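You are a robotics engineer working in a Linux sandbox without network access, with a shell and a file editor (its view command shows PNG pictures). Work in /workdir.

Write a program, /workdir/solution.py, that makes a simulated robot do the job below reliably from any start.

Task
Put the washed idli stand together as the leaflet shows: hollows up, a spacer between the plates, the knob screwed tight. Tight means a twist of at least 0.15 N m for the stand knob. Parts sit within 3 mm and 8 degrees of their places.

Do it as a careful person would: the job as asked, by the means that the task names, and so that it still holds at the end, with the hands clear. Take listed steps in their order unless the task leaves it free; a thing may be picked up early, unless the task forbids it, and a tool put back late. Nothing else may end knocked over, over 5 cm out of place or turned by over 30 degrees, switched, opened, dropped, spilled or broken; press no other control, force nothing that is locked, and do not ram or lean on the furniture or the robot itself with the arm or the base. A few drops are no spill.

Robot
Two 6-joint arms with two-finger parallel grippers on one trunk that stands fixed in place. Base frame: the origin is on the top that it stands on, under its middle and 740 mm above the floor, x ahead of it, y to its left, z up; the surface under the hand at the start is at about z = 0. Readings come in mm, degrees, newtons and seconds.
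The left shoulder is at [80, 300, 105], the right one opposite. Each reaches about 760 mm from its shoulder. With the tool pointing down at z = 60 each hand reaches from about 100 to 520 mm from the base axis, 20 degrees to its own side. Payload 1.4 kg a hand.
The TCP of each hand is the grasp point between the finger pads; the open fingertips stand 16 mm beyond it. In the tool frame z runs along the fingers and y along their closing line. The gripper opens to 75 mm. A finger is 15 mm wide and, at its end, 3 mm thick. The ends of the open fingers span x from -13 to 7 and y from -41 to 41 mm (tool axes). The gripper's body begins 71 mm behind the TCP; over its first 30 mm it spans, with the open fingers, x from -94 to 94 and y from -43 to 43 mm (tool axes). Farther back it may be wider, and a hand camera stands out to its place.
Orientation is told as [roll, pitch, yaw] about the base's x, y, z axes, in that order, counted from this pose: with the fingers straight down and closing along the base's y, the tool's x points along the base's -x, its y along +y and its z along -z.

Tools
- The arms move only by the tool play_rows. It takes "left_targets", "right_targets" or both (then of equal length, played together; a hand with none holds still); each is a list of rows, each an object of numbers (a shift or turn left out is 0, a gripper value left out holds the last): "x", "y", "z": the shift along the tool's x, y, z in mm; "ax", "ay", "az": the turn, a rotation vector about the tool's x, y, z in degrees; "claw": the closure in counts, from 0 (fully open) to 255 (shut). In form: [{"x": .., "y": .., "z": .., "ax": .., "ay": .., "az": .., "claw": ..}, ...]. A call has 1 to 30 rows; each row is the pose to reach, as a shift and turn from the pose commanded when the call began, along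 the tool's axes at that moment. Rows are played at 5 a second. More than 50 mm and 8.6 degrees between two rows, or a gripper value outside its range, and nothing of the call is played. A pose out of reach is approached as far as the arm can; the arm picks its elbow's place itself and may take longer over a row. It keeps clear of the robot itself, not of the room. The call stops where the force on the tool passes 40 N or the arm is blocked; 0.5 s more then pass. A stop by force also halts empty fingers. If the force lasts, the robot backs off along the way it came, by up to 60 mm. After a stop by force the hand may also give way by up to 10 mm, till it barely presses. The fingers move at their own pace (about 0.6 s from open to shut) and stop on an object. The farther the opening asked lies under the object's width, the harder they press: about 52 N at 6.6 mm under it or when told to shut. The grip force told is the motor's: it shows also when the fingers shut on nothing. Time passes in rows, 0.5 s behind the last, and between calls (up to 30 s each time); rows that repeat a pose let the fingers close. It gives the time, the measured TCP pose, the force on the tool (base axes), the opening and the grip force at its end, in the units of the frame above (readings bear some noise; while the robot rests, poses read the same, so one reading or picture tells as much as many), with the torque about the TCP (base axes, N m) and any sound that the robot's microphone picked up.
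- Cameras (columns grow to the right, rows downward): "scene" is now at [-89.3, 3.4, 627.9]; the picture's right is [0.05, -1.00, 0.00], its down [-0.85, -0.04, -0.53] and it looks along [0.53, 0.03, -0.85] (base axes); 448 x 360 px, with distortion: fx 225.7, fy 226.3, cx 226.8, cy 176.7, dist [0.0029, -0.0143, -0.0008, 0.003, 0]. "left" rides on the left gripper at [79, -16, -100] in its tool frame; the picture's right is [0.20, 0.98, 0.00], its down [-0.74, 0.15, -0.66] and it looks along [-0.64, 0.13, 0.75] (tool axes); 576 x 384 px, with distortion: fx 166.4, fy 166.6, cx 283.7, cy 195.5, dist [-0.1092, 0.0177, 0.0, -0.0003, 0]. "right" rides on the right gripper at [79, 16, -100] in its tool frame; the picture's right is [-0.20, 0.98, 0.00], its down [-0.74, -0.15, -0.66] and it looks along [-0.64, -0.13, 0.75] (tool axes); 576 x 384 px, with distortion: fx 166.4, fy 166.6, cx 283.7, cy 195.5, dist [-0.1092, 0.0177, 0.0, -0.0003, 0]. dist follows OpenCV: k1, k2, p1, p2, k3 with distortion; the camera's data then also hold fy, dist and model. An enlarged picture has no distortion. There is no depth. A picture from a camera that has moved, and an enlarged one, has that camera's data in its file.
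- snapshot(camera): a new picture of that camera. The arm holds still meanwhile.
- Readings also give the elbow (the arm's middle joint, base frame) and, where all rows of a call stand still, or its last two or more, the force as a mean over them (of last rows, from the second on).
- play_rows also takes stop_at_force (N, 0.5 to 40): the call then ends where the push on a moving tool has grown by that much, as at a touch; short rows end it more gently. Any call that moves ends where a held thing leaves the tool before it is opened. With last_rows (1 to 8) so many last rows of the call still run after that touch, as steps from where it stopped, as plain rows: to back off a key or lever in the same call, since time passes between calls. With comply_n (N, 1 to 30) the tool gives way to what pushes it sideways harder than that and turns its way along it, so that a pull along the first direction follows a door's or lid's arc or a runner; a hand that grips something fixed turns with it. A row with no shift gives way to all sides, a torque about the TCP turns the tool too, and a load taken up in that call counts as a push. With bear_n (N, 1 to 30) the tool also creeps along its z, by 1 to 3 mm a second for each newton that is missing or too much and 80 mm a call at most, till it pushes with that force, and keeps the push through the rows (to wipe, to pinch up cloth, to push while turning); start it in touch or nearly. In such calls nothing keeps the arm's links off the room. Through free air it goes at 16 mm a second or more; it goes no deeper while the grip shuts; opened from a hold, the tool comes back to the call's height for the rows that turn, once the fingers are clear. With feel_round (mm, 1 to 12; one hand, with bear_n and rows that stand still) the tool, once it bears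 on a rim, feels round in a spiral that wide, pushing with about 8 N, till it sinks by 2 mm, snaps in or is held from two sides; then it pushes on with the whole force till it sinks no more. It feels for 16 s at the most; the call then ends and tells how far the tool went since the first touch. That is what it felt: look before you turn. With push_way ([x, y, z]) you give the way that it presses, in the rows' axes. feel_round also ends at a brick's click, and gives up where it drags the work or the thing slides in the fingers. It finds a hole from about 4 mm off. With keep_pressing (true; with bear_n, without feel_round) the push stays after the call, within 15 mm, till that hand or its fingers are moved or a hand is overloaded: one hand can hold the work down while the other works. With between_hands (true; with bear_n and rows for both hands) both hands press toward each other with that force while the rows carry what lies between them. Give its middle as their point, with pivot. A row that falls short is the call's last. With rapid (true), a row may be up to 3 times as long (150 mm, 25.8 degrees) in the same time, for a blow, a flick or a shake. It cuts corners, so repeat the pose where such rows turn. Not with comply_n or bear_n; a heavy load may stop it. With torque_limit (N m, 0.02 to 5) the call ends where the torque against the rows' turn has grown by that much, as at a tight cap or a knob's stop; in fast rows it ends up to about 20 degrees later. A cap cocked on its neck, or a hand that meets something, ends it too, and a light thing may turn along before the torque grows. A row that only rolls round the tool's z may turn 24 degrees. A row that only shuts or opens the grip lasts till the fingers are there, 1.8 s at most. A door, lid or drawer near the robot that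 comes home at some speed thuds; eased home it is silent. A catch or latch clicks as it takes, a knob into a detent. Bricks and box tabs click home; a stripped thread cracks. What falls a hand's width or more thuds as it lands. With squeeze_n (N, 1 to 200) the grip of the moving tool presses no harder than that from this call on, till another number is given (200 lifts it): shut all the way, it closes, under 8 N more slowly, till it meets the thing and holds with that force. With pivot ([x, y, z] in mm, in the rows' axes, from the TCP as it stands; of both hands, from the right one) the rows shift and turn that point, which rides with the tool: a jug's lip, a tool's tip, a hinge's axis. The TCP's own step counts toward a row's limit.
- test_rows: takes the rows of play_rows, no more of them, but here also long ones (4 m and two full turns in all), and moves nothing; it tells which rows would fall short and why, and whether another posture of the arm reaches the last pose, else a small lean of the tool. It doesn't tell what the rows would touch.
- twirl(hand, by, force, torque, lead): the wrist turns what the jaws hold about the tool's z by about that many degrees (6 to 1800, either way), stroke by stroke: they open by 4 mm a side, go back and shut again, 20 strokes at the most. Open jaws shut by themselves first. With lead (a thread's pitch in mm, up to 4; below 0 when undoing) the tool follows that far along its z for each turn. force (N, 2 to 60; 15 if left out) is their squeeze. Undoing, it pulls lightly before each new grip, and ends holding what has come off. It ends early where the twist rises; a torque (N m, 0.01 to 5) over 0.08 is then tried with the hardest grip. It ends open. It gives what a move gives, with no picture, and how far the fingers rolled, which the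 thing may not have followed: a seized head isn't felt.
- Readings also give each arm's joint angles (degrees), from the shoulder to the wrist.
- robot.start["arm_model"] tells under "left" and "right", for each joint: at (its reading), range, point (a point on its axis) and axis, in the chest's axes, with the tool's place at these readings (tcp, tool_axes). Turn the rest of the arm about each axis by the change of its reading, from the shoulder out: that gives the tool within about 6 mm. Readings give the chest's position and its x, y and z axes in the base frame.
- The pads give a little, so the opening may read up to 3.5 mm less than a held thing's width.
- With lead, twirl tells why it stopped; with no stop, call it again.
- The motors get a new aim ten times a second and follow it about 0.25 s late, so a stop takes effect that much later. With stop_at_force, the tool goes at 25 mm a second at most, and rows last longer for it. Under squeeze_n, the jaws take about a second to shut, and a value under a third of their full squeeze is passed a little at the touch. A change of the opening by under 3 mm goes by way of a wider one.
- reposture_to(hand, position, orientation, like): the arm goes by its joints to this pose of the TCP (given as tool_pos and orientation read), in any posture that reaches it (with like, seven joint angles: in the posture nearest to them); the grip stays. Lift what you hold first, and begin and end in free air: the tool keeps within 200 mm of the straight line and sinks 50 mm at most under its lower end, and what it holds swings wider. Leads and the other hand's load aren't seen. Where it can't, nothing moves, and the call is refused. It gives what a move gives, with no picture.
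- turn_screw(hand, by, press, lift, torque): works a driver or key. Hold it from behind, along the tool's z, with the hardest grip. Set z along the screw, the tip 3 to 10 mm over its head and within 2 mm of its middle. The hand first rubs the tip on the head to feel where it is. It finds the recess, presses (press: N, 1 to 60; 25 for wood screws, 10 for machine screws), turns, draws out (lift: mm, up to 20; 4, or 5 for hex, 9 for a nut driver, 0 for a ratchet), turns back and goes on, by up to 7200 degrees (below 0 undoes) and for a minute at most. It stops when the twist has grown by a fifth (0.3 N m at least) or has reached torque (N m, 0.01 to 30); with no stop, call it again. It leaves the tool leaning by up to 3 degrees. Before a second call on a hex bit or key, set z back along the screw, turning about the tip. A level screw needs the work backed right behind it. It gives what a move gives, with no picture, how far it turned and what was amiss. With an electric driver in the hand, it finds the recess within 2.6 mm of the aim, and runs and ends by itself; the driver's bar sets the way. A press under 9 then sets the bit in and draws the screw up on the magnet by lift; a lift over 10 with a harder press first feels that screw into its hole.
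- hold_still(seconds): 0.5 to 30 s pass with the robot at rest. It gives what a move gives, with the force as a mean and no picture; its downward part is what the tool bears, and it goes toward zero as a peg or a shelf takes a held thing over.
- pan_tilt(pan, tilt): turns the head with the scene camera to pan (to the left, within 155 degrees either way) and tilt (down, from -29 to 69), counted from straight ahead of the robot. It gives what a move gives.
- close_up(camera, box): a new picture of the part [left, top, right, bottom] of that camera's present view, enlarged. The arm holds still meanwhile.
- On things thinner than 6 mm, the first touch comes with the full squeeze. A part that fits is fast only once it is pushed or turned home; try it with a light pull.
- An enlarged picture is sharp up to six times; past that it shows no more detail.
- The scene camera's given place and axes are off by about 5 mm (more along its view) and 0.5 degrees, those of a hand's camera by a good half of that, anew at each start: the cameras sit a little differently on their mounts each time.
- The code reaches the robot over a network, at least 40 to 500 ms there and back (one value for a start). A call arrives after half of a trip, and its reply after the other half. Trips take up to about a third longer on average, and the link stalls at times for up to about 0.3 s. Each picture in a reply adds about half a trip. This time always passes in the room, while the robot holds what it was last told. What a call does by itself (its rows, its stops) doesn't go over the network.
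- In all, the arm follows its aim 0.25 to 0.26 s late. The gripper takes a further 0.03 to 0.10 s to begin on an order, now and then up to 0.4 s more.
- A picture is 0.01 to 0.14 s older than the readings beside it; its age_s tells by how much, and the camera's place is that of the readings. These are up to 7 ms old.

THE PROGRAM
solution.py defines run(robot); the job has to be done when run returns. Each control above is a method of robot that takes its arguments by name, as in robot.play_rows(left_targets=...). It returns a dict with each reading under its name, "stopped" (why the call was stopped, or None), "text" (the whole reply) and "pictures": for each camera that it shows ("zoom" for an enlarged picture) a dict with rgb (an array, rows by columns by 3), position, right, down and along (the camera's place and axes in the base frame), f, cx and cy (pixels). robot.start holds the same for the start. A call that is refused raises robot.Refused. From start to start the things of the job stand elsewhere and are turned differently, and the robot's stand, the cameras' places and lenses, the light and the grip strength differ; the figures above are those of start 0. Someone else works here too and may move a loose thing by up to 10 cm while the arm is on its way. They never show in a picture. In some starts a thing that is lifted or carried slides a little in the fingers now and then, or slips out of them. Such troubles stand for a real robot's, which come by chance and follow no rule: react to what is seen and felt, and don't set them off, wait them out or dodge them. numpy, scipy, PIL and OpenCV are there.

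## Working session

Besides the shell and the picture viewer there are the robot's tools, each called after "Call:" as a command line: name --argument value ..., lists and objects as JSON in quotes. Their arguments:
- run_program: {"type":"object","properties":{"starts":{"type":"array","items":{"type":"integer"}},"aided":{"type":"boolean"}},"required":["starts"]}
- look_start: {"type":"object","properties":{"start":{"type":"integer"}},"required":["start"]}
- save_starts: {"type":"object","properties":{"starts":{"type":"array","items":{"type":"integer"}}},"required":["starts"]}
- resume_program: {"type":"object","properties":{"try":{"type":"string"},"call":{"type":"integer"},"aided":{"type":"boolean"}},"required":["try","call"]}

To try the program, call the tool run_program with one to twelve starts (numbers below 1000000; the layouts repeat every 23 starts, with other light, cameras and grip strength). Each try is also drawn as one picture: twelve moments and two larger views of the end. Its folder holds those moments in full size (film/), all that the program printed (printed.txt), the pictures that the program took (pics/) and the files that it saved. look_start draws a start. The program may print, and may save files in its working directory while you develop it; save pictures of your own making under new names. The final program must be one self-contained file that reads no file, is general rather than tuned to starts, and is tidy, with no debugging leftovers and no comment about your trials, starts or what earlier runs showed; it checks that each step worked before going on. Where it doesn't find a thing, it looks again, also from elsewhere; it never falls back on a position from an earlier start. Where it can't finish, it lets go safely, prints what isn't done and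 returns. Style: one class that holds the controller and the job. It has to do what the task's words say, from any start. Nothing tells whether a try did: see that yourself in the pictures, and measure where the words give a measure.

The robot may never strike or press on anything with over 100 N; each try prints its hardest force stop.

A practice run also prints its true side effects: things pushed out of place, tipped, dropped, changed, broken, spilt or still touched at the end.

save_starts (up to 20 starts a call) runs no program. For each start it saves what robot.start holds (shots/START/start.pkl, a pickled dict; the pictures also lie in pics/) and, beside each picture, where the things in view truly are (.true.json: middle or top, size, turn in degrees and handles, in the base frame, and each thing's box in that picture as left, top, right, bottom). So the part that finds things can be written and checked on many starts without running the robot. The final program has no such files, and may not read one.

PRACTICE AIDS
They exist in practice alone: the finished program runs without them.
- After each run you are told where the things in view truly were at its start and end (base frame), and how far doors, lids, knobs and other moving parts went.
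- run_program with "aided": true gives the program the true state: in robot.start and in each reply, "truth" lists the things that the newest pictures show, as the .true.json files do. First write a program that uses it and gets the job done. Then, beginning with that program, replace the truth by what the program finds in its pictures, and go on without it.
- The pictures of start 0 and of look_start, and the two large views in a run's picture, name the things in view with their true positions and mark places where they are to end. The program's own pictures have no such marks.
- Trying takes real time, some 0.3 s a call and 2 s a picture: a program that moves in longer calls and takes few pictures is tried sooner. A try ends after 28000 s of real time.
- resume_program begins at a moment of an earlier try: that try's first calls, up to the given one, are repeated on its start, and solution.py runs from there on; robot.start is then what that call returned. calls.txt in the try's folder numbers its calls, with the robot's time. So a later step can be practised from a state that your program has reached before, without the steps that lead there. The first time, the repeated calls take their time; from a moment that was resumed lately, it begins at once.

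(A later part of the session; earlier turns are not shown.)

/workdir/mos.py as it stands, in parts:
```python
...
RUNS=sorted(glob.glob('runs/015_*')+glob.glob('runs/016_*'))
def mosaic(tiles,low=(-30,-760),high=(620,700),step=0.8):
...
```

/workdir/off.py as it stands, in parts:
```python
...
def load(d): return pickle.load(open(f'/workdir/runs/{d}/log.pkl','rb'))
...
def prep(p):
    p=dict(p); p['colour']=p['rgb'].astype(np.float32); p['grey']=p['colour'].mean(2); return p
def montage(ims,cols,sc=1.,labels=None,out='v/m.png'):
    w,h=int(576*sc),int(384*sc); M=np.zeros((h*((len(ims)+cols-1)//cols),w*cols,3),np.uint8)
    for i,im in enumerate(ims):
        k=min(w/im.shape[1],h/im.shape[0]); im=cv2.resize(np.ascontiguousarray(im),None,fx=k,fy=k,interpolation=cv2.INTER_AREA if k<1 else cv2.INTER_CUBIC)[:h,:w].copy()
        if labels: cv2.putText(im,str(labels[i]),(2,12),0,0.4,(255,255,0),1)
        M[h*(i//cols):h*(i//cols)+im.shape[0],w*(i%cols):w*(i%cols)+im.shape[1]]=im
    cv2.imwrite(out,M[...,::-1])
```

View /workdir/v/m.png

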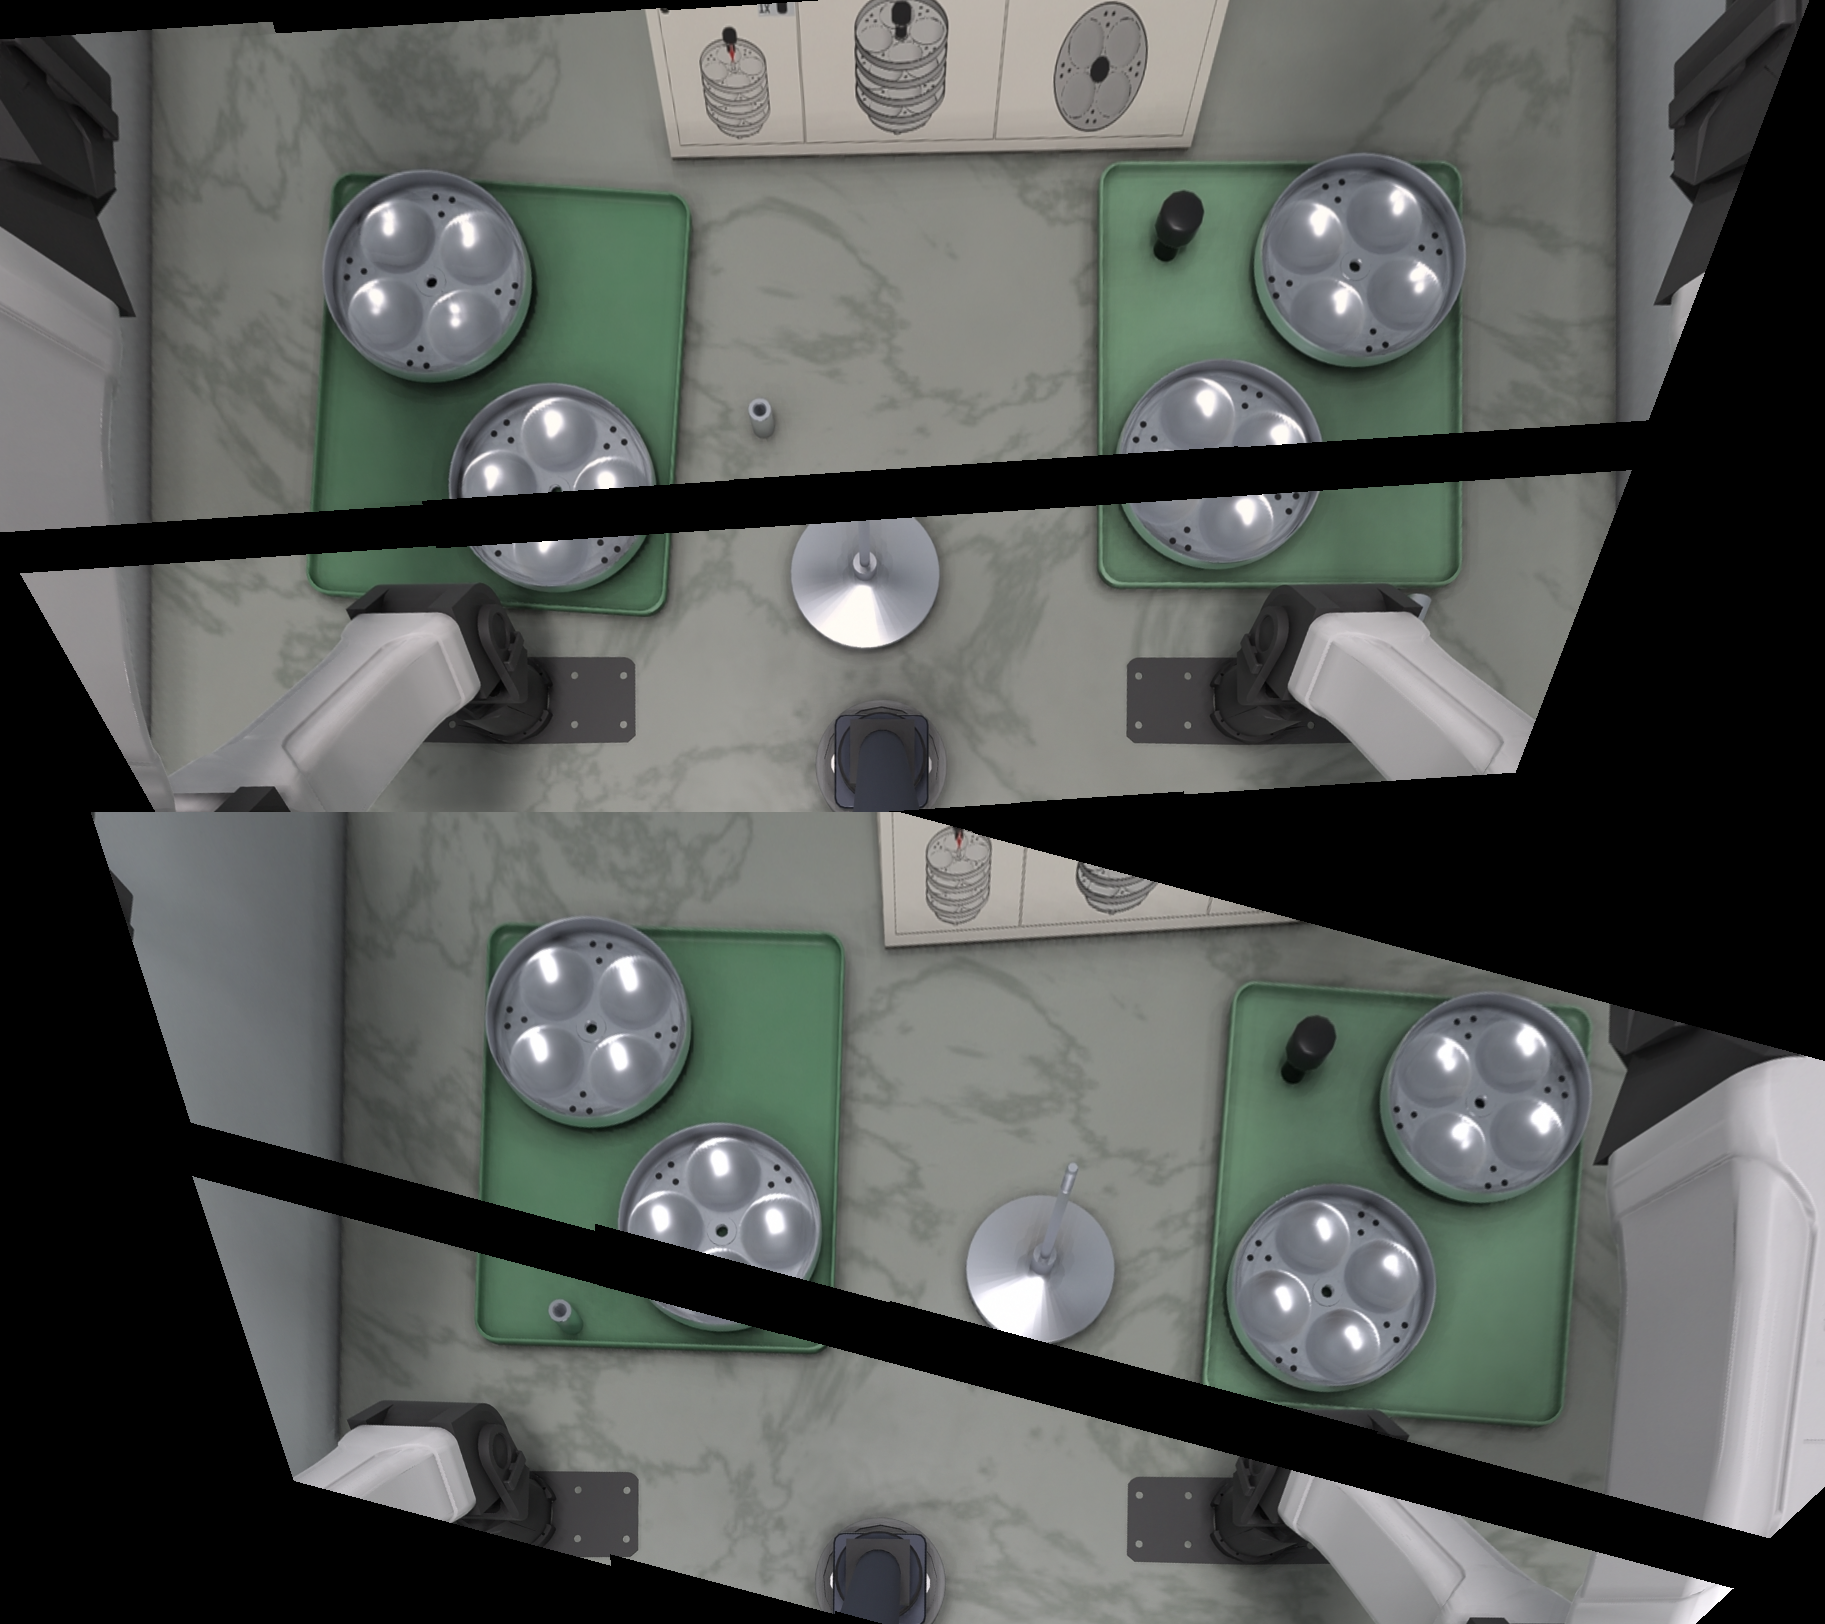

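```bash
cd /workdir && cat > t2.py <<'E'
from mos import *
ims=[]
for i,r in enumerate(RUNS):
    L=load(r[5:]); t=[prep(e['pic']) for e in L['log'] if e['tag']=='tile']; v=mosaic(t,(-30,-900),(620,900))
    g=cv2.GaussianBlur(v['colour'],(0,0),1.5); ok=cv2.erode((v['grey']>1).astype(np.uint8),np.ones((9,9)))>0
    b=np.log((g[...,2]+1)/(g[...,1]+1)); rows=slice(int((620-560)/.8),int((620-380)/.8))
    d=np.abs(np.gradient(np.log(g.mean(2)+1),axis=1))*ok; prof=np.median(d[rows],axis=0); y=900-np.arange(len(prof))*.8
    T=L['error']['T']; py=[t['centre'][1] for t in T if 'plate' in t['name']]; sy=[t['centre'][1] for t in T if 'spacer' in t['name']]
    wl=y[np.argmax(prof*(y>max(py)+140))]; wr=y[np.argmax(prof*(y<min(py)-140))]
    lf=[t for t in T if 'leaf' in t['name']][0]
    print(i,'walls %.0f %.0f'%(wl,wr),'beyond plates %.0f %.0f'%(wl-max(py),min(py)-wr),'spacers %.0f %.0f'%(wl-max(sy),min(sy)-wr),lf['centre'][:2],L['start']['head pan, tilt'],round(L['start']['pictures']['scene']['f']))
    if i in (11,22,9,2,8,14): ims.append(L['error']['snap']['rgb'])
montage(ims,3,1.05)
E
python3 t2.py
```

```text
Traceback (most recent call last):
  File "/workdir/t2.py", line 10, in <module>
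    lf=[t for t in T if 'leaf' in t['name']][0]
       ~~~~~~~~~~~~~~~~~~~~~~~~~~~~~~~~~~~~~^^^
IndexError: list index out of range
```

View /workdir/v/m.png

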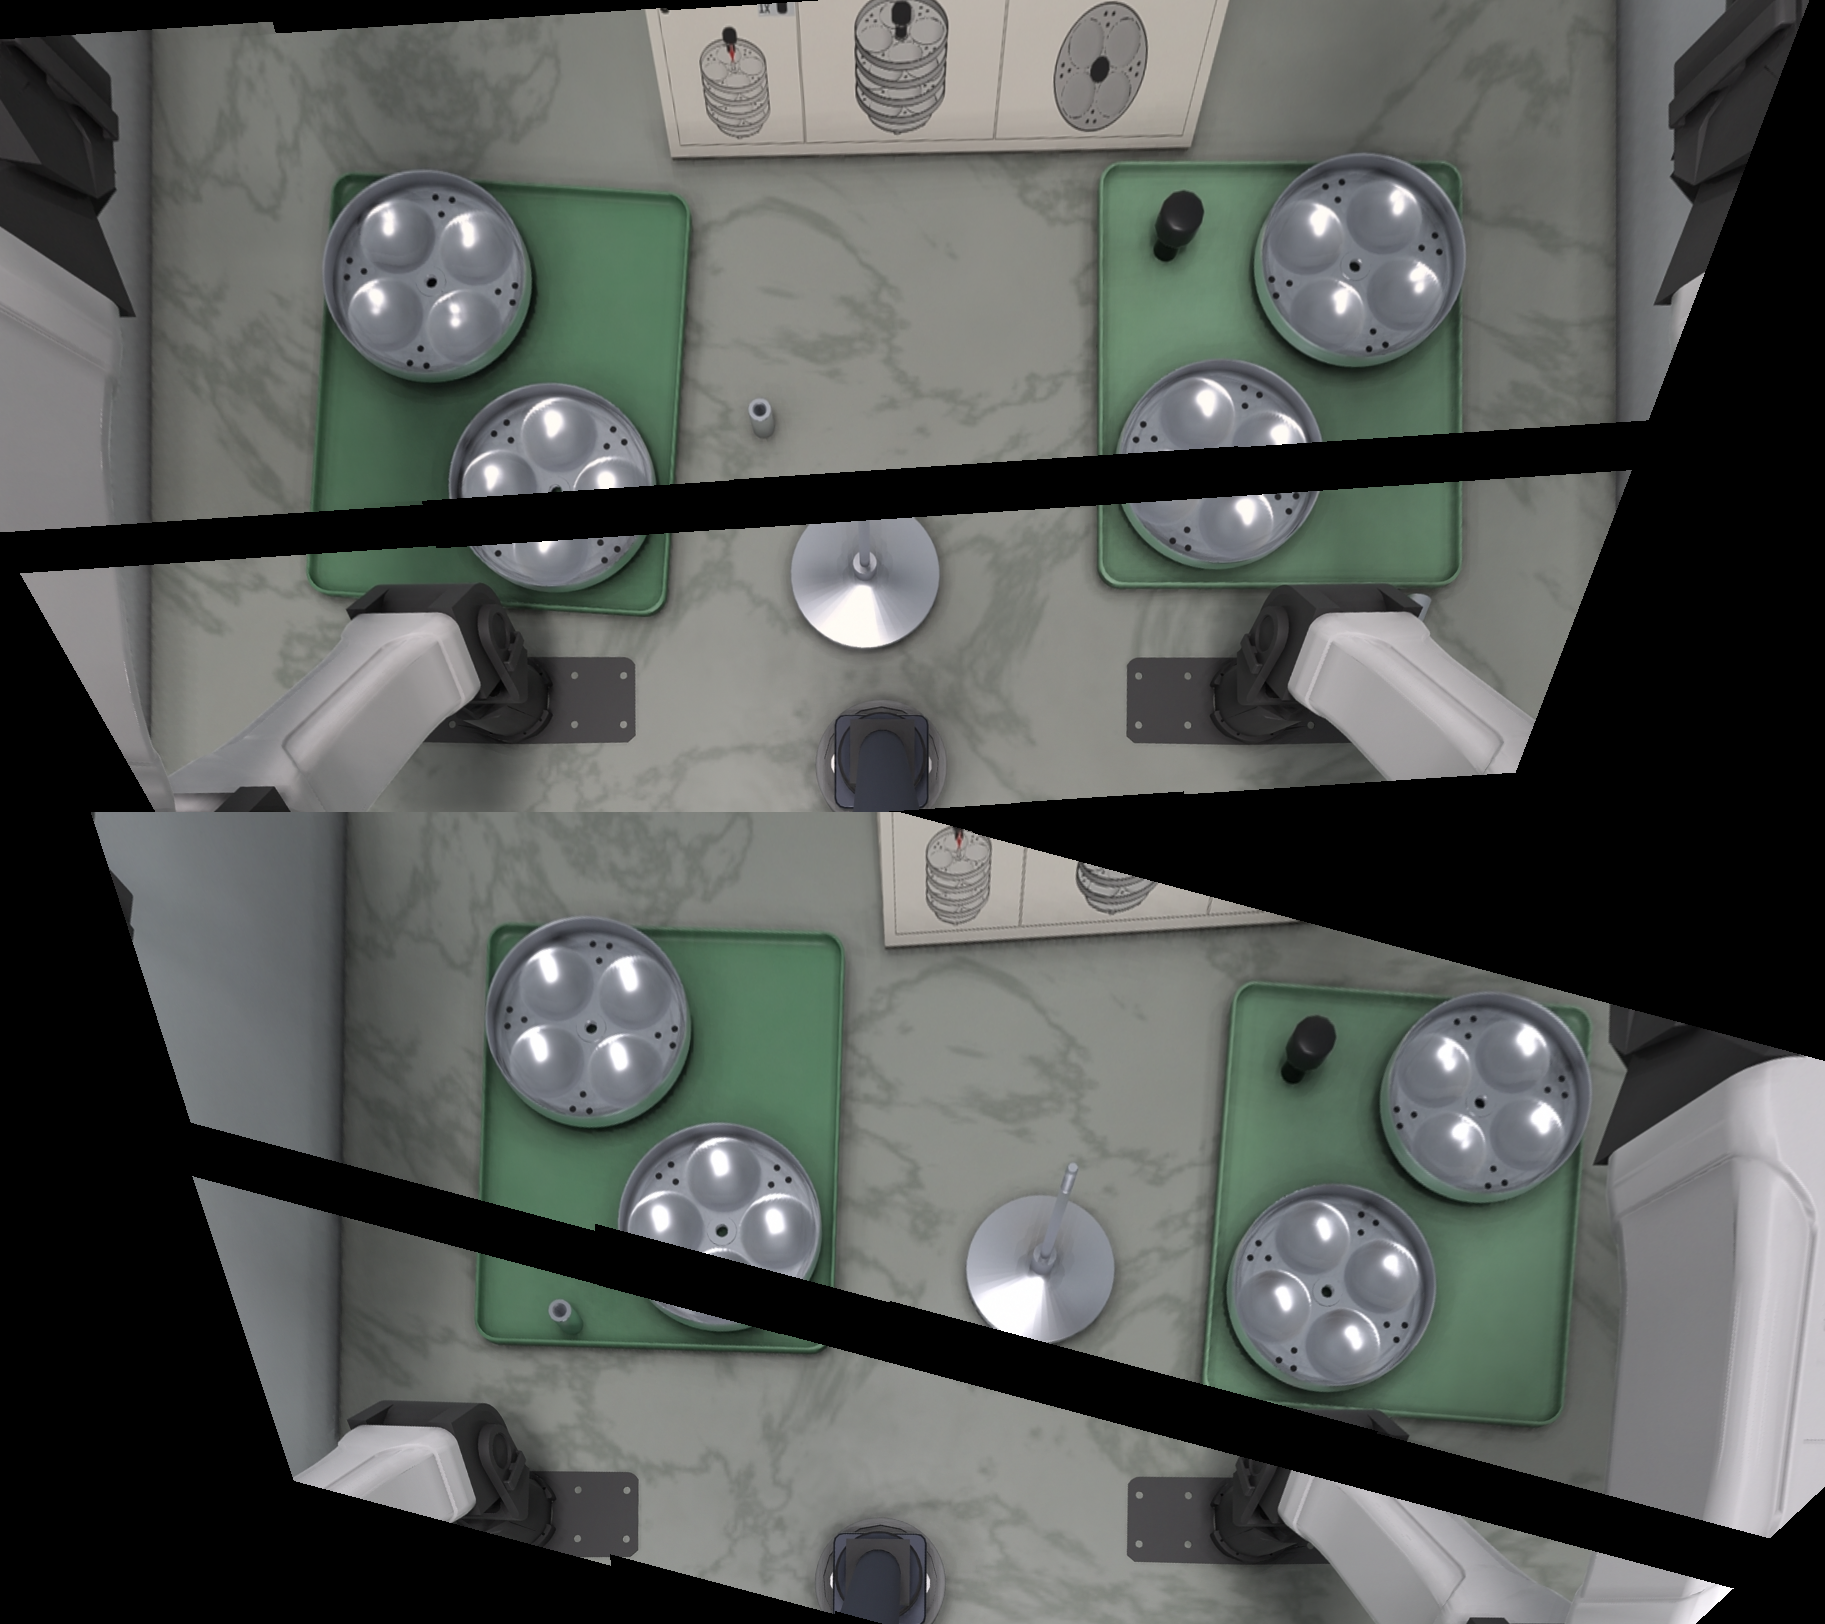

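```bash
cd /workdir && cat build.sh && ls -la . src && cat src/a_geom.py
```

```text
#!/bin/sh
cd /workdir; if [ -n "$1" ]; then cat src/[a-z]_*.py src/dev.py "$1" > solution.py; else cat src/[a-z]_*.py src/run.py > solution.py; fi; python3 -m py_compile solution.py
.:
total 184
drwxr-xr-x  9 agent agent  4096 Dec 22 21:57 .
drwxr-xr-x 22 root  root   4096 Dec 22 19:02 ..
drwxr-xr-x  2 agent agent  4096 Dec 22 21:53 __pycache__
-rw-r--r--  1 agent agent   882 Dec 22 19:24 an2.py
-rw-r--r--  1 agent agent  1992 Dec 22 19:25 an3.py
-rw-r--r--  1 agent agent  1900 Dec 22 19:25 an4.py
-rw-r--r--  1 agent agent   902 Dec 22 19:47 an5.py
-rw-r--r--  1 agent agent   663 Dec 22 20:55 an6.py
-rw-r--r--  1 agent agent   873 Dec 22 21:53 an7.py
-rwxr-xr-x  1 agent agent   182 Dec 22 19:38 build.sh
-rw-r--r--  1 agent agent  1097 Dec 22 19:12 exp1.py
-rw-r--r--  1 agent agent  1351 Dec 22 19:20 exp2.py
-rw-r--r--  1 agent agent  2239 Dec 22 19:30 exp3.py
-rw-r--r--  1 agent agent  3457 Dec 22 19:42 exp4.py
-rw-r--r--  1 agent agent  3235 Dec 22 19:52 exp5.py
-rw-r--r--  1 agent agent  1595 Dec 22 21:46 exp6.py
-rw-r--r--  1 agent agent   807 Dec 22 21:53 exp7.py
-rw-r--r--  1 agent agent 10420 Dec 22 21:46 exp_res.py
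-rw-r--r--  1 agent agent  2028 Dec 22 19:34 geo.py
-rw-r--r--  1 agent agent  3729 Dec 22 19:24 lib.py
-rw-r--r--  1 agent agent   307 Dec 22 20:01 ls_log.py
-rw-r--r--  1 agent agent   581 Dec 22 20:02 mkres.py
-rw-r--r--  1 agent agent   492 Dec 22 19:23 mont.py
-rw-r--r--  1 agent agent  1311 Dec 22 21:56 mos.py
-rw-r--r--  1 agent agent  1239 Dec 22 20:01 off.py
drwxr-xr-x  2 agent agent  4096 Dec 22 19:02 pics
drwxr-xr-x 42 agent agent  4096 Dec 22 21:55 runs
drwxr-xr-x 25 agent agent  4096 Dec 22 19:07 shots
-rw-r--r--  1 agent agent 38582 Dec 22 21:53 solution.py
drwxr-xr-x  2 agent agent  4096 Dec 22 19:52 src
drwxr-xr-x  3 agent agent  4096 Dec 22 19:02 start0
-rw-r--r--  1 agent agent   749 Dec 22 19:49 t1.py
-rw-r--r--  1 agent agent  1056 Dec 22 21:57 t2.py
drwxr-xr-x  2 agent agent  4096 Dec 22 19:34 v

src:
total 72
drwxr-xr-x 2 agent agent 4096 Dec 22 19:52 .
drwxr-xr-x 9 agent agent 4096 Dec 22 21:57 ..
-rw-r--r-- 1 agent agent 4505 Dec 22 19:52 a_geom.py
-rw-r--r-- 1 agent agent 9313 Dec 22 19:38 b_arm.py
-rw-r--r-- 1 agent agent 2996 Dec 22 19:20 base.py
-rw-r--r-- 1 agent agent 5431 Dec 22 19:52 c_plan.py
-rw-r--r-- 1 agent agent 8918 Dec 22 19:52 d_plate.py
-rw-r--r-- 1 agent agent 1395 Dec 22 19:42 dev.py
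-rw-r--r-- 1 agent agent 8213 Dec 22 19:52 g_carry.py
-rw-r--r-- 1 agent agent 1831 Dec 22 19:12 kin.py
"""Assembles the idli stand: plates and spacers onto the rod in turn, then the knob, screwed tight."""
import cv2
import numpy as np
from scipy.optimize import least_squares
from scipy.spatial.transform import Rotation

HANDS = ('left', 'right')
JOINTS = [0, 1, 3, 4, 5, 6]
DOWN = np.diag([-1.0, 1.0, -1.0])
UP = np.array([0.0, 0.0, 1.0])
PARK = np.array([0.0, -40.0, 125.0, 5.0, 90.0, -90.0])

ORDER = ('plate', 'spacer') * 3 + ('plate', 'knob')

# Sizes of the parts in mm. A plate's frame lies in the middle of its deck, its x through a hollow;
# the frames of a spacer and of the knob lie at half their height.
PLATE_R, DECK, RIM = 80.0, 13.7, 10.3
BELOW = {'plate': DECK, 'spacer': 12.0, 'knob': 19.5}
MOUTH = {'plate': 3.0, 'spacer': 12.0, 'knob': 19.5}
WIDTH = {'plate': 3.0, 'spacer': 18.0, 'knob': 34.0}
COLLAR_TOP, ROD_TOP, PITCH = 29.7, 131.0, 1.25
TRAY_FLOOR = 4.0
STEAM_HOLES = np.array([[r * np.cos(a + k * np.pi / 2), r * np.sin(a + k * np.pi / 2), 0.0] for k in range(4)
                        for r, a in ((54, np.pi / 4), (67, np.pi / 4 - 0.1), (67, np.pi / 4 + 0.1))])


def rot(vector):
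    """The rotation matrix of a rotation vector in degrees."""
    return cv2.Rodrigues(np.radians(np.asarray(vector, float)))[0]


def rotvec(matrix):
    return np.degrees(cv2.Rodrigues(np.ascontiguousarray(matrix))[0].ravel())


def pose(position, rotation=np.eye(3)):
    frame = np.eye(4)
    frame[:3, :3], frame[:3, 3] = rotation, position
    return frame


def inv(frame):
    return pose(-frame[:3, :3].T @ frame[:3, 3], frame[:3, :3].T)


def apply(frame, points):
    return np.asarray(points, float) @ frame[:3, :3].T + frame[:3, 3]


def nudge(frame, step):
    """The frame shifted by step[:3] and turned about its own origin by step[3:]."""
    return pose(frame[:3, 3] + step[:3], rot(step[3:6]) @ frame[:3, :3])


def shifted(frame, shift):
    return pose(frame[:3, 3] + shift, frame[:3, :3])


def turned(frame, angle):
    """The frame turned about its own z."""
    return frame @ pose([0, 0, 0], rot([0, 0, angle]))


def slope(frame):
    """The angle between the frame's z and straight up."""
    return float(np.degrees(np.arccos(np.clip(frame[2, 2], -1, 1))))


def gap(goal, frame):
    """The step that nudges frame onto goal."""
    return np.r_[goal[:3, 3] - frame[:3, 3], rotvec(goal[:3, :3] @ frame[:3, :3].T)]


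def yaw_of(frame):
    return np.degrees(np.arctan2(frame[1, 0], frame[0, 0]))


def wrap(angle, period):
    return (angle + period / 2) % period - period / 2


def apart(a, b):
    """The level distance between two points."""
    return float(np.hypot(a[0] - b[0], a[1] - b[1]))


def ring(radius, height=0.0, count=24):
    angle = np.arange(count) * 2 * np.pi / count
    return np.c_[radius * np.cos(angle), radius * np.sin(angle), np.full(count, float(height))]


def attitude(heading, tilt=0.0, lean=0.0):
    """Tool axes with the fingers tilted from straight down toward the heading, and leant sideways."""
    return rot([0, 0, heading]) @ rot([0, -tilt, 0]) @ rot([lean, 0, 0]) @ DOWN


def camera_frame(picture):
    axes = np.column_stack([picture['right'], picture['down'], picture['along']])
    return pose(picture['position'], Rotation.from_matrix(axes).as_matrix())


def pixels(picture, points):
    """Where points, given in the camera's frame, show in the picture."""
    depth = np.maximum(points[..., 2], 1.0)
    x, y = points[..., 0] / depth, points[..., 1] / depth
    if 'dist' in picture:
        k1, k2 = picture['dist'][:2]
        square = np.minimum(x * x + y * y, 9.0)
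        x, y = (v * (1 + square * (k1 + square * k2)) for v in (x, y))
    return np.stack([picture['f'] * x + picture['cx'], picture.get('fy', picture['f']) * y + picture['cy']], -1)


def project(picture, points):
    return pixels(picture, apply(inv(picture['frame']), points))


def on_plane(picture, frame, places, height):
    """Where the rays through these pixels meet the plane z = height, for a camera at frame."""
    rays = np.c_[(places - [picture['cx'], picture['cy']]) / picture['f'], np.ones(len(places))] @ frame[:3, :3].T
    return frame[:3, 3] + rays * ((height - frame[2, 3]) / rays[:, 2])[:, None]


def sample(image, places):
    places = places.astype(np.float32)
    return cv2.remap(image, places[..., 0], places[..., 1], cv2.INTER_LINEAR, borderMode=cv2.BORDER_REPLICATE)


class Unfinished(Exception):
    """The job cannot be finished."""


class Mishap(Unfinished):
    """A step went wrong and may be tried anew."""
```

```bash
cd /workdir && cat src/b_arm.py src/c_plan.py
```

```text
class IdliStand:
    """The controller and the job. Poses are 4 x 4 matrices in the base frame, in mm and degrees."""

    def __init__(self, robot):
        self.robot = robot
        self.reading = robot.start
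        self.links = {hand: self.read_links(hand) for hand in HANDS}
        self.lens = robot.start['pictures']
        self.mount = {hand: inv(self.told_tool(hand)) @ camera_frame(self.lens[hand]) for hand in HANDS}
        self.head = camera_frame(self.lens['scene'])
        self.head_error = np.eye(4)
        self.error = {hand: np.zeros(24) for hand in HANDS}
        self.held = {hand: None for hand in HANDS}
        self.loose = {'plate': [], 'spacer': [], 'knob': []}
        self.foot = None
        self.stack = []
        self.leaflet = 560.0

    # ---- kinematics ----

    def read_links(self, hand):
        model = self.robot.start['arm_model'][hand]
        chest = np.array(self.robot.start['chest position'])
        axes = np.array(model['axis'])[JOINTS]
        return {'at': np.array(model['at'])[JOINTS], 'range': np.array(model['range'])[JOINTS],
                'point': np.array(model['point'])[JOINTS] + chest,
                'axis': axes / np.linalg.norm(axes, axis=1)[:, None],
                'tool': pose(np.array(model['tcp']) + chest,
                             Rotation.from_matrix(np.array(model['tool_axes']).T).as_matrix())}

    def chain(self, hand, joints):
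        """The tool's pose as the robot reckons it, with each joint's axis and a point on it."""
        links, frame, axes, points = self.links[hand], np.eye(4), [], []
        for axis, point, angle in zip(links['axis'], links['point'], joints - links['at']):
            axes.append(frame[:3, :3] @ axis)
            points.append(apply(frame, point))
            turn = rot(axis * angle)
            frame = frame @ pose(point - turn @ point, turn)
        return frame @ links['tool'], np.array(axes), np.array(points)

    def true_tool(self, hand, joints, error=None):
        """The tool's pose with the errors of the arm's seat, its joints' zeros and their sag put right."""
        error = self.error[hand] if error is None else error
        tool, axes, points = self.chain(hand, joints)
        lever = np.sum(np.cross(UP, apply(tool, [0, 0, -120]) - points) * axes, axis=1) / 100
        seat = pose(self.links[hand]['point'][0])
        return nudge(seat, error[:6]) @ inv(seat) @ self.chain(hand, joints + error[6:12] + error[12:18] * lever)[0]

    def true_camera(self, hand, joints, error=None):
        error = self.error[hand] if error is None else error
        return self.true_tool(hand, joints, error) @ nudge(self.mount[hand], error[18:])

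    def jacobian(self, hand, joints):
        tool, axes, points = self.chain(hand, joints)
        return np.vstack([np.radians(np.cross(axes, tool[:3, 3] - points)).T, axes.T])

    def solve(self, hand, goal, seed=None, spare=2.0):
        """Joint readings that bring the tool to goal, or None if that leaves less than spare to a joint's end."""
        joints = np.array([0.0, 10, 95, 60, 90, 0]) if seed is None else np.array(seed)
        for _ in range(30):
            miss = gap(goal, self.true_tool(hand, joints))
            if np.abs(miss).max() < 0.02:
                joints[[0, 5]] = wrap(joints[[0, 5]], 360)
                return joints if self.spare(hand, joints) >= spare else None
            jacobian = self.jacobian(hand, joints)
            step = np.linalg.solve(jacobian.T @ jacobian + 1e-3 * np.eye(6), jacobian.T @ miss)
            joints = joints + step * min(1.0, 25 / np.abs(step).max())
        return None

    def spare(self, hand, joints):
        low, high = self.links[hand]['range'].T
        return min(np.minimum(joints - low, high - joints).min(), joints[2] - 22)

    def told_tool(self, hand):
        turn = Rotation.from_euler('xyz', self.reading[hand + '_orientation'], degrees=True).as_matrix()
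        return pose(self.reading[hand + '_tool_pos'], turn @ DOWN)

    def joints(self, hand, told=None):
        """The joint readings, refined by the finer reading of the tool's pose."""
        joints = np.array(self.reading[hand + '_joint angles'])[JOINTS]
        miss = gap(self.told_tool(hand) if told is None else told, self.chain(hand, joints)[0])
        weight = np.array([1, 1, 1, 2, 2, 2])
        jacobian = self.jacobian(hand, joints) * weight[:, None]
        return joints + np.linalg.solve(jacobian.T @ jacobian + 0.5 * np.eye(6), jacobian.T @ (miss * weight))

    def tool(self, hand):
        return self.true_tool(hand, self.joints(hand))

    def bearing(self, hand, point):
        """The direction from the arm's seat to a point."""
        seat = self.links[hand]['point'][0]
        return np.degrees(np.arctan2(point[1] - seat[1], point[0] - seat[0]))

    # ---- moving ----

    def call(self, control, **arguments):
        reply = getattr(self.robot, control)(**arguments)
        if 'left_tool_pos' in reply:
            self.reading = reply
        return reply

    def play(self, hand, postures, **options):
        """Plays one row for each posture. Returns why the arm was stopped, or None."""
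        for first in range(0, len(postures), 30):
            start = self.told_tool(hand) if first == 0 else self.chain(hand, postures[first - 1])[0]
            steps = [inv(start) @ self.chain(hand, joints)[0] for joints in postures[first:first + 30]]
            rows = [dict(zip(('x', 'y', 'z', 'ax', 'ay', 'az'), map(float, gap(step, np.eye(4))))) for step in steps]
            stopped = self.call('play_rows', **{hand + '_targets': rows}, **options)['stopped']
            if stopped:
                return stopped
        return None

    def sweep(self, hand, postures, stride=36.0):
        """Rows along straight lines in joint space through the postures, eased in and out."""
        fine = np.vstack([np.linspace(a, b, 30) for a, b in zip(postures, postures[1:])])
        tools = [self.chain(hand, joints)[0] for joints in fine]
        steps = np.array([gap(b, a) for a, b in zip(tools, tools[1:])])
        cost = np.maximum(np.linalg.norm(steps[:, :3], axis=1) / stride, np.linalg.norm(steps[:, 3:], axis=1) / 7.5)
        way = np.r_[0, np.cumsum(cost + 1e-9)]
        count = int(np.ceil(way[-1])) + 2
        pace = np.minimum(1.0, 0.4 * np.minimum(np.arange(1, count + 1), np.arange(count, 0, -1)))
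        return [np.array([np.interp(mark, way, column) for column in fine.T])
                for mark in np.cumsum(pace) / pace.sum() * way[-1]]

    def line(self, hand, goal, stride=12.0, **options):
        """Moves the tool straight to goal. Returns why it was stopped, or None."""
        joints, start = self.joints(hand), self.tool(hand)
        step = gap(goal, start)
        count = int(max(np.linalg.norm(step[:3]) / stride, np.linalg.norm(step[3:]) / 6)) + 1
        postures = []
        for part in np.arange(1, count + 1) / count:
            joints = self.solve(hand, nudge(start, step * part), joints, spare=-1.0)
            if joints is None:
                return 'out of reach'
            postures.append(joints)
        return self.play(hand, postures, **options)

    def settle(self, hand, goal, within=0.6, tries=5):
        """Creeps up to goal against the joints' friction. Returns the distance that is left."""
        for attempt in range(tries + 1):
            miss = gap(goal, self.tool(hand))
            left = max(np.linalg.norm(miss[:3]), 0.7 * np.linalg.norm(miss[3:]))
            if left < within or attempt == tries or self.line(hand, goal):
                return left

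    def claw(self, hand, opening, **options):
        """Sets the fingers to an opening in mm and returns the opening that they come to."""
        row = {'claw': int(round(255 * (1 - np.clip(opening, 0, 75) / 75)))}
        return self.call('play_rows', **{hand + '_targets': [row, row]}, **options)[hand + '_opening']

    # ---- pictures ----

    def camera(self, name):
        return self.head @ self.head_error if name == 'scene' else self.true_camera(name, self.joints(name))

    def enlarge(self, name, box):
        """An enlarged picture, with the camera's corrected pose under 'frame'."""
        picture = dict(self.call('close_up', camera=name, box=[int(round(v)) for v in box])['pictures']['zoom'])
        picture['told'] = camera_frame(picture)
        if name == 'scene':
            picture['frame'] = picture['told'] @ self.head_error
        else:
            picture['joints'] = self.joints(name, picture['told'] @ inv(self.mount[name]))
            picture['frame'] = self.true_camera(name, picture['joints'])
        picture['colour'] = picture['rgb'].astype(np.float32)
        picture['grey'] = picture['colour'].mean(axis=2)
        return picture

    def look(self, name, points):
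        """An enlarged picture of the part of the view that holds these points."""
        full = np.array(self.lens[name]['rgb'].shape[1::-1], float)
        places = np.clip(pixels(self.lens[name], apply(inv(self.camera(name)), points)), 0, full)
        low, high = places.min(axis=0), places.max(axis=0)
        size = full * np.clip(((high - low) / full).max(), 1 / 6, 1)
        corner = np.clip((low + high - size) / 2, 0, full - size)
        return self.enlarge(name, np.r_[corner, corner + size])

    # ---- keeping clear ----

    def obstacles(self, ignore=()):
        """Everything that stands on the counter, as upright cylinders: x, y, radius, top."""
        rows = [[0, 0, 40, 600]] + [[*self.links[hand]['point'][0][:2], 60, 140] for hand in HANDS]
        for kind, radius, top in (('plate', PLATE_R, RIM), ('spacer', 10, 12), ('knob', 18, 20)):
            for frame in self.loose[kind]:
                if not any(frame is other for other in ignore):
                    lean = np.hypot(*frame[:2, 2])
                    rows.append([*frame[:2, 3], radius + 5 * lean, frame[2, 3] + top + radius * lean * (kind == 'plate')])
        if self.foot is not None and not any(other is self.foot for other in ignore):
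            rows += [[*self.foot[:2], 60, 20], [*self.foot[:2], 10, ROD_TOP]]
            if self.stack:
                rows.append([*self.foot[:2], PLATE_R, self.top_plate()[2, 3] + RIM])
            if len(self.stack) == len(ORDER):
                rows.append([*self.foot[:2], 18, self.stack[-1][2, 3] + 20])
        return np.array(rows, float)

    def hull(self, hand, opening):
        """Balls (x, y, z, radius) in the tool's frame that outline the gripper and what it holds."""
        balls = [[x, side * (opening / 2 + y), 16 - back, 0]
                 for back, thick in ((0, 3), (6, 5), (12, 6.5), (20, 9), (30, 13), (45, 20), (60, 28), (75, 30))
                 for x in np.linspace(max(-4 - 1.15 * back, -94), 7, 2 + back // 9)
                 for y in (0, thick) for side in (-1, 1)]
        balls += [[x, y, -86, 15] for x in (-80, -56, -32, -8) for y in (-30, 0, 30)]
        balls += [[-44, 0, z, 35] for z in (-120, -160)] + [[*self.mount[hand][:3, 3], 24], [30, 0, -120, 12]]
        if self.held[hand] is not None:
            kind, grip = self.held[hand]
            if kind == 'plate':
                points = np.vstack([ring(PLATE_R, count=32)] + [ring(r, -DECK, 20) for r in (0, 15, 30, 45, 60)])
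                balls += list(np.c_[apply(grip, points), np.full(len(points), 2.0)])
            elif kind == 'foot':
                balls += list(np.c_[apply(grip, ring(60)), np.zeros(24)])
            else:
                balls.append([*grip[:3, 3], 15 if kind == 'spacer' else 24])
        return np.array(balls, float)

    def clearance(self, hand, joints, hull, obstacles, floor=11.0):
        """The least distance of the hand and wrist from the things, the trays and the leaflet's farthest lean."""
        balls = np.vstack([np.c_[apply(self.true_tool(hand, joints), hull[:, :3]), hull[:, 3]],
                           np.c_[self.chain(hand, joints)[2][3:5], [50, 50]]])
        out = np.linalg.norm(balls[:, None, :2] - obstacles[:, :2], axis=2) - obstacles[:, 2]
        over = balls[:, None, 2] - obstacles[:, 3]
        things = np.hypot(np.maximum(out, 0), np.maximum(over, 0)) + np.minimum(np.maximum(out, over), 0)
        leaflet = 0.8 * (self.leaflet + 0.72 * balls[:, 2] - balls[:, 0])
        return (np.minimum(things.min(axis=1), np.minimum(balls[:, 2] - floor, leaflet)) - balls[:, 3]).min()

    def raised(self, hand, joints, height):
        """A posture with the tool lifted to this height, drawn in toward the arm as far as that needs."""
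        tool = self.true_tool(hand, joints)
        inward = -rot([0, 0, self.bearing(hand, tool[:3, 3])])[:, 0]
        for draw, tilt in ((0, 0), (0, 8), (30, 8), (60, 14), (100, 20), (150, 25)):
            shift = draw * inward + max(0.0, height - tool[2, 3]) * UP
            found = self.solve(hand, nudge(tool, np.r_[shift, tilt * np.cross(UP, inward)]), joints)
            if found is not None:
                return found
        return joints

    def travel(self, hand, goal, margin=22.0):
        """Takes the arm to the posture goal on a way that keeps clear of things."""
        start = self.joints(hand)
        hull, obstacles = self.hull(hand, self.reading[hand + '_opening']), self.obstacles()
        ends = [self.clearance(hand, joints, hull, obstacles) for joints in (start, goal)]
        home = np.array([0.0, -5, 95, 65, 90, 0])

        def ways():
            yield []
            for height in (110, 200, 230):
                up, over = self.raised(hand, start, height), self.raised(hand, goal, height)
                yield from ([up], [over], [up, over])
            yield from ([home], [up, home, over])

        def lack(way):
            stops = [start, *way, goal]
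            fine = np.vstack([np.linspace(a, b, int(np.abs(b - a).max() / 2.5) + 2) for a, b in zip(stops, stops[1:])])
            near = np.array([np.abs(fine - joints).max(axis=1) for joints in (start, goal)])
            need = np.minimum(margin, (np.array(ends)[:, None] - 2 + 0.3 * near).min(axis=0))
            return max(n - self.clearance(hand, joints, hull, obstacles) for n, joints in zip(need, fine))

        tried = []
        for way in ways():
            tried.append((lack(way), way))
            if tried[-1][0] <= 0:
                break
        short, way = min(tried, key=lambda entry: entry[0])
        if short > 12:
            raise Unfinished(f'the {hand} arm finds no clear way')
        stopped = self.play(hand, self.sweep(hand, [start, *way, goal]))
        if stopped:
            raise Unfinished(f'the {hand} arm was stopped on its way: {stopped}')

    def park(self, hand):
        if np.abs(self.joints(hand) - PARK).max() > 5:
            self.travel(hand, PARK)
```

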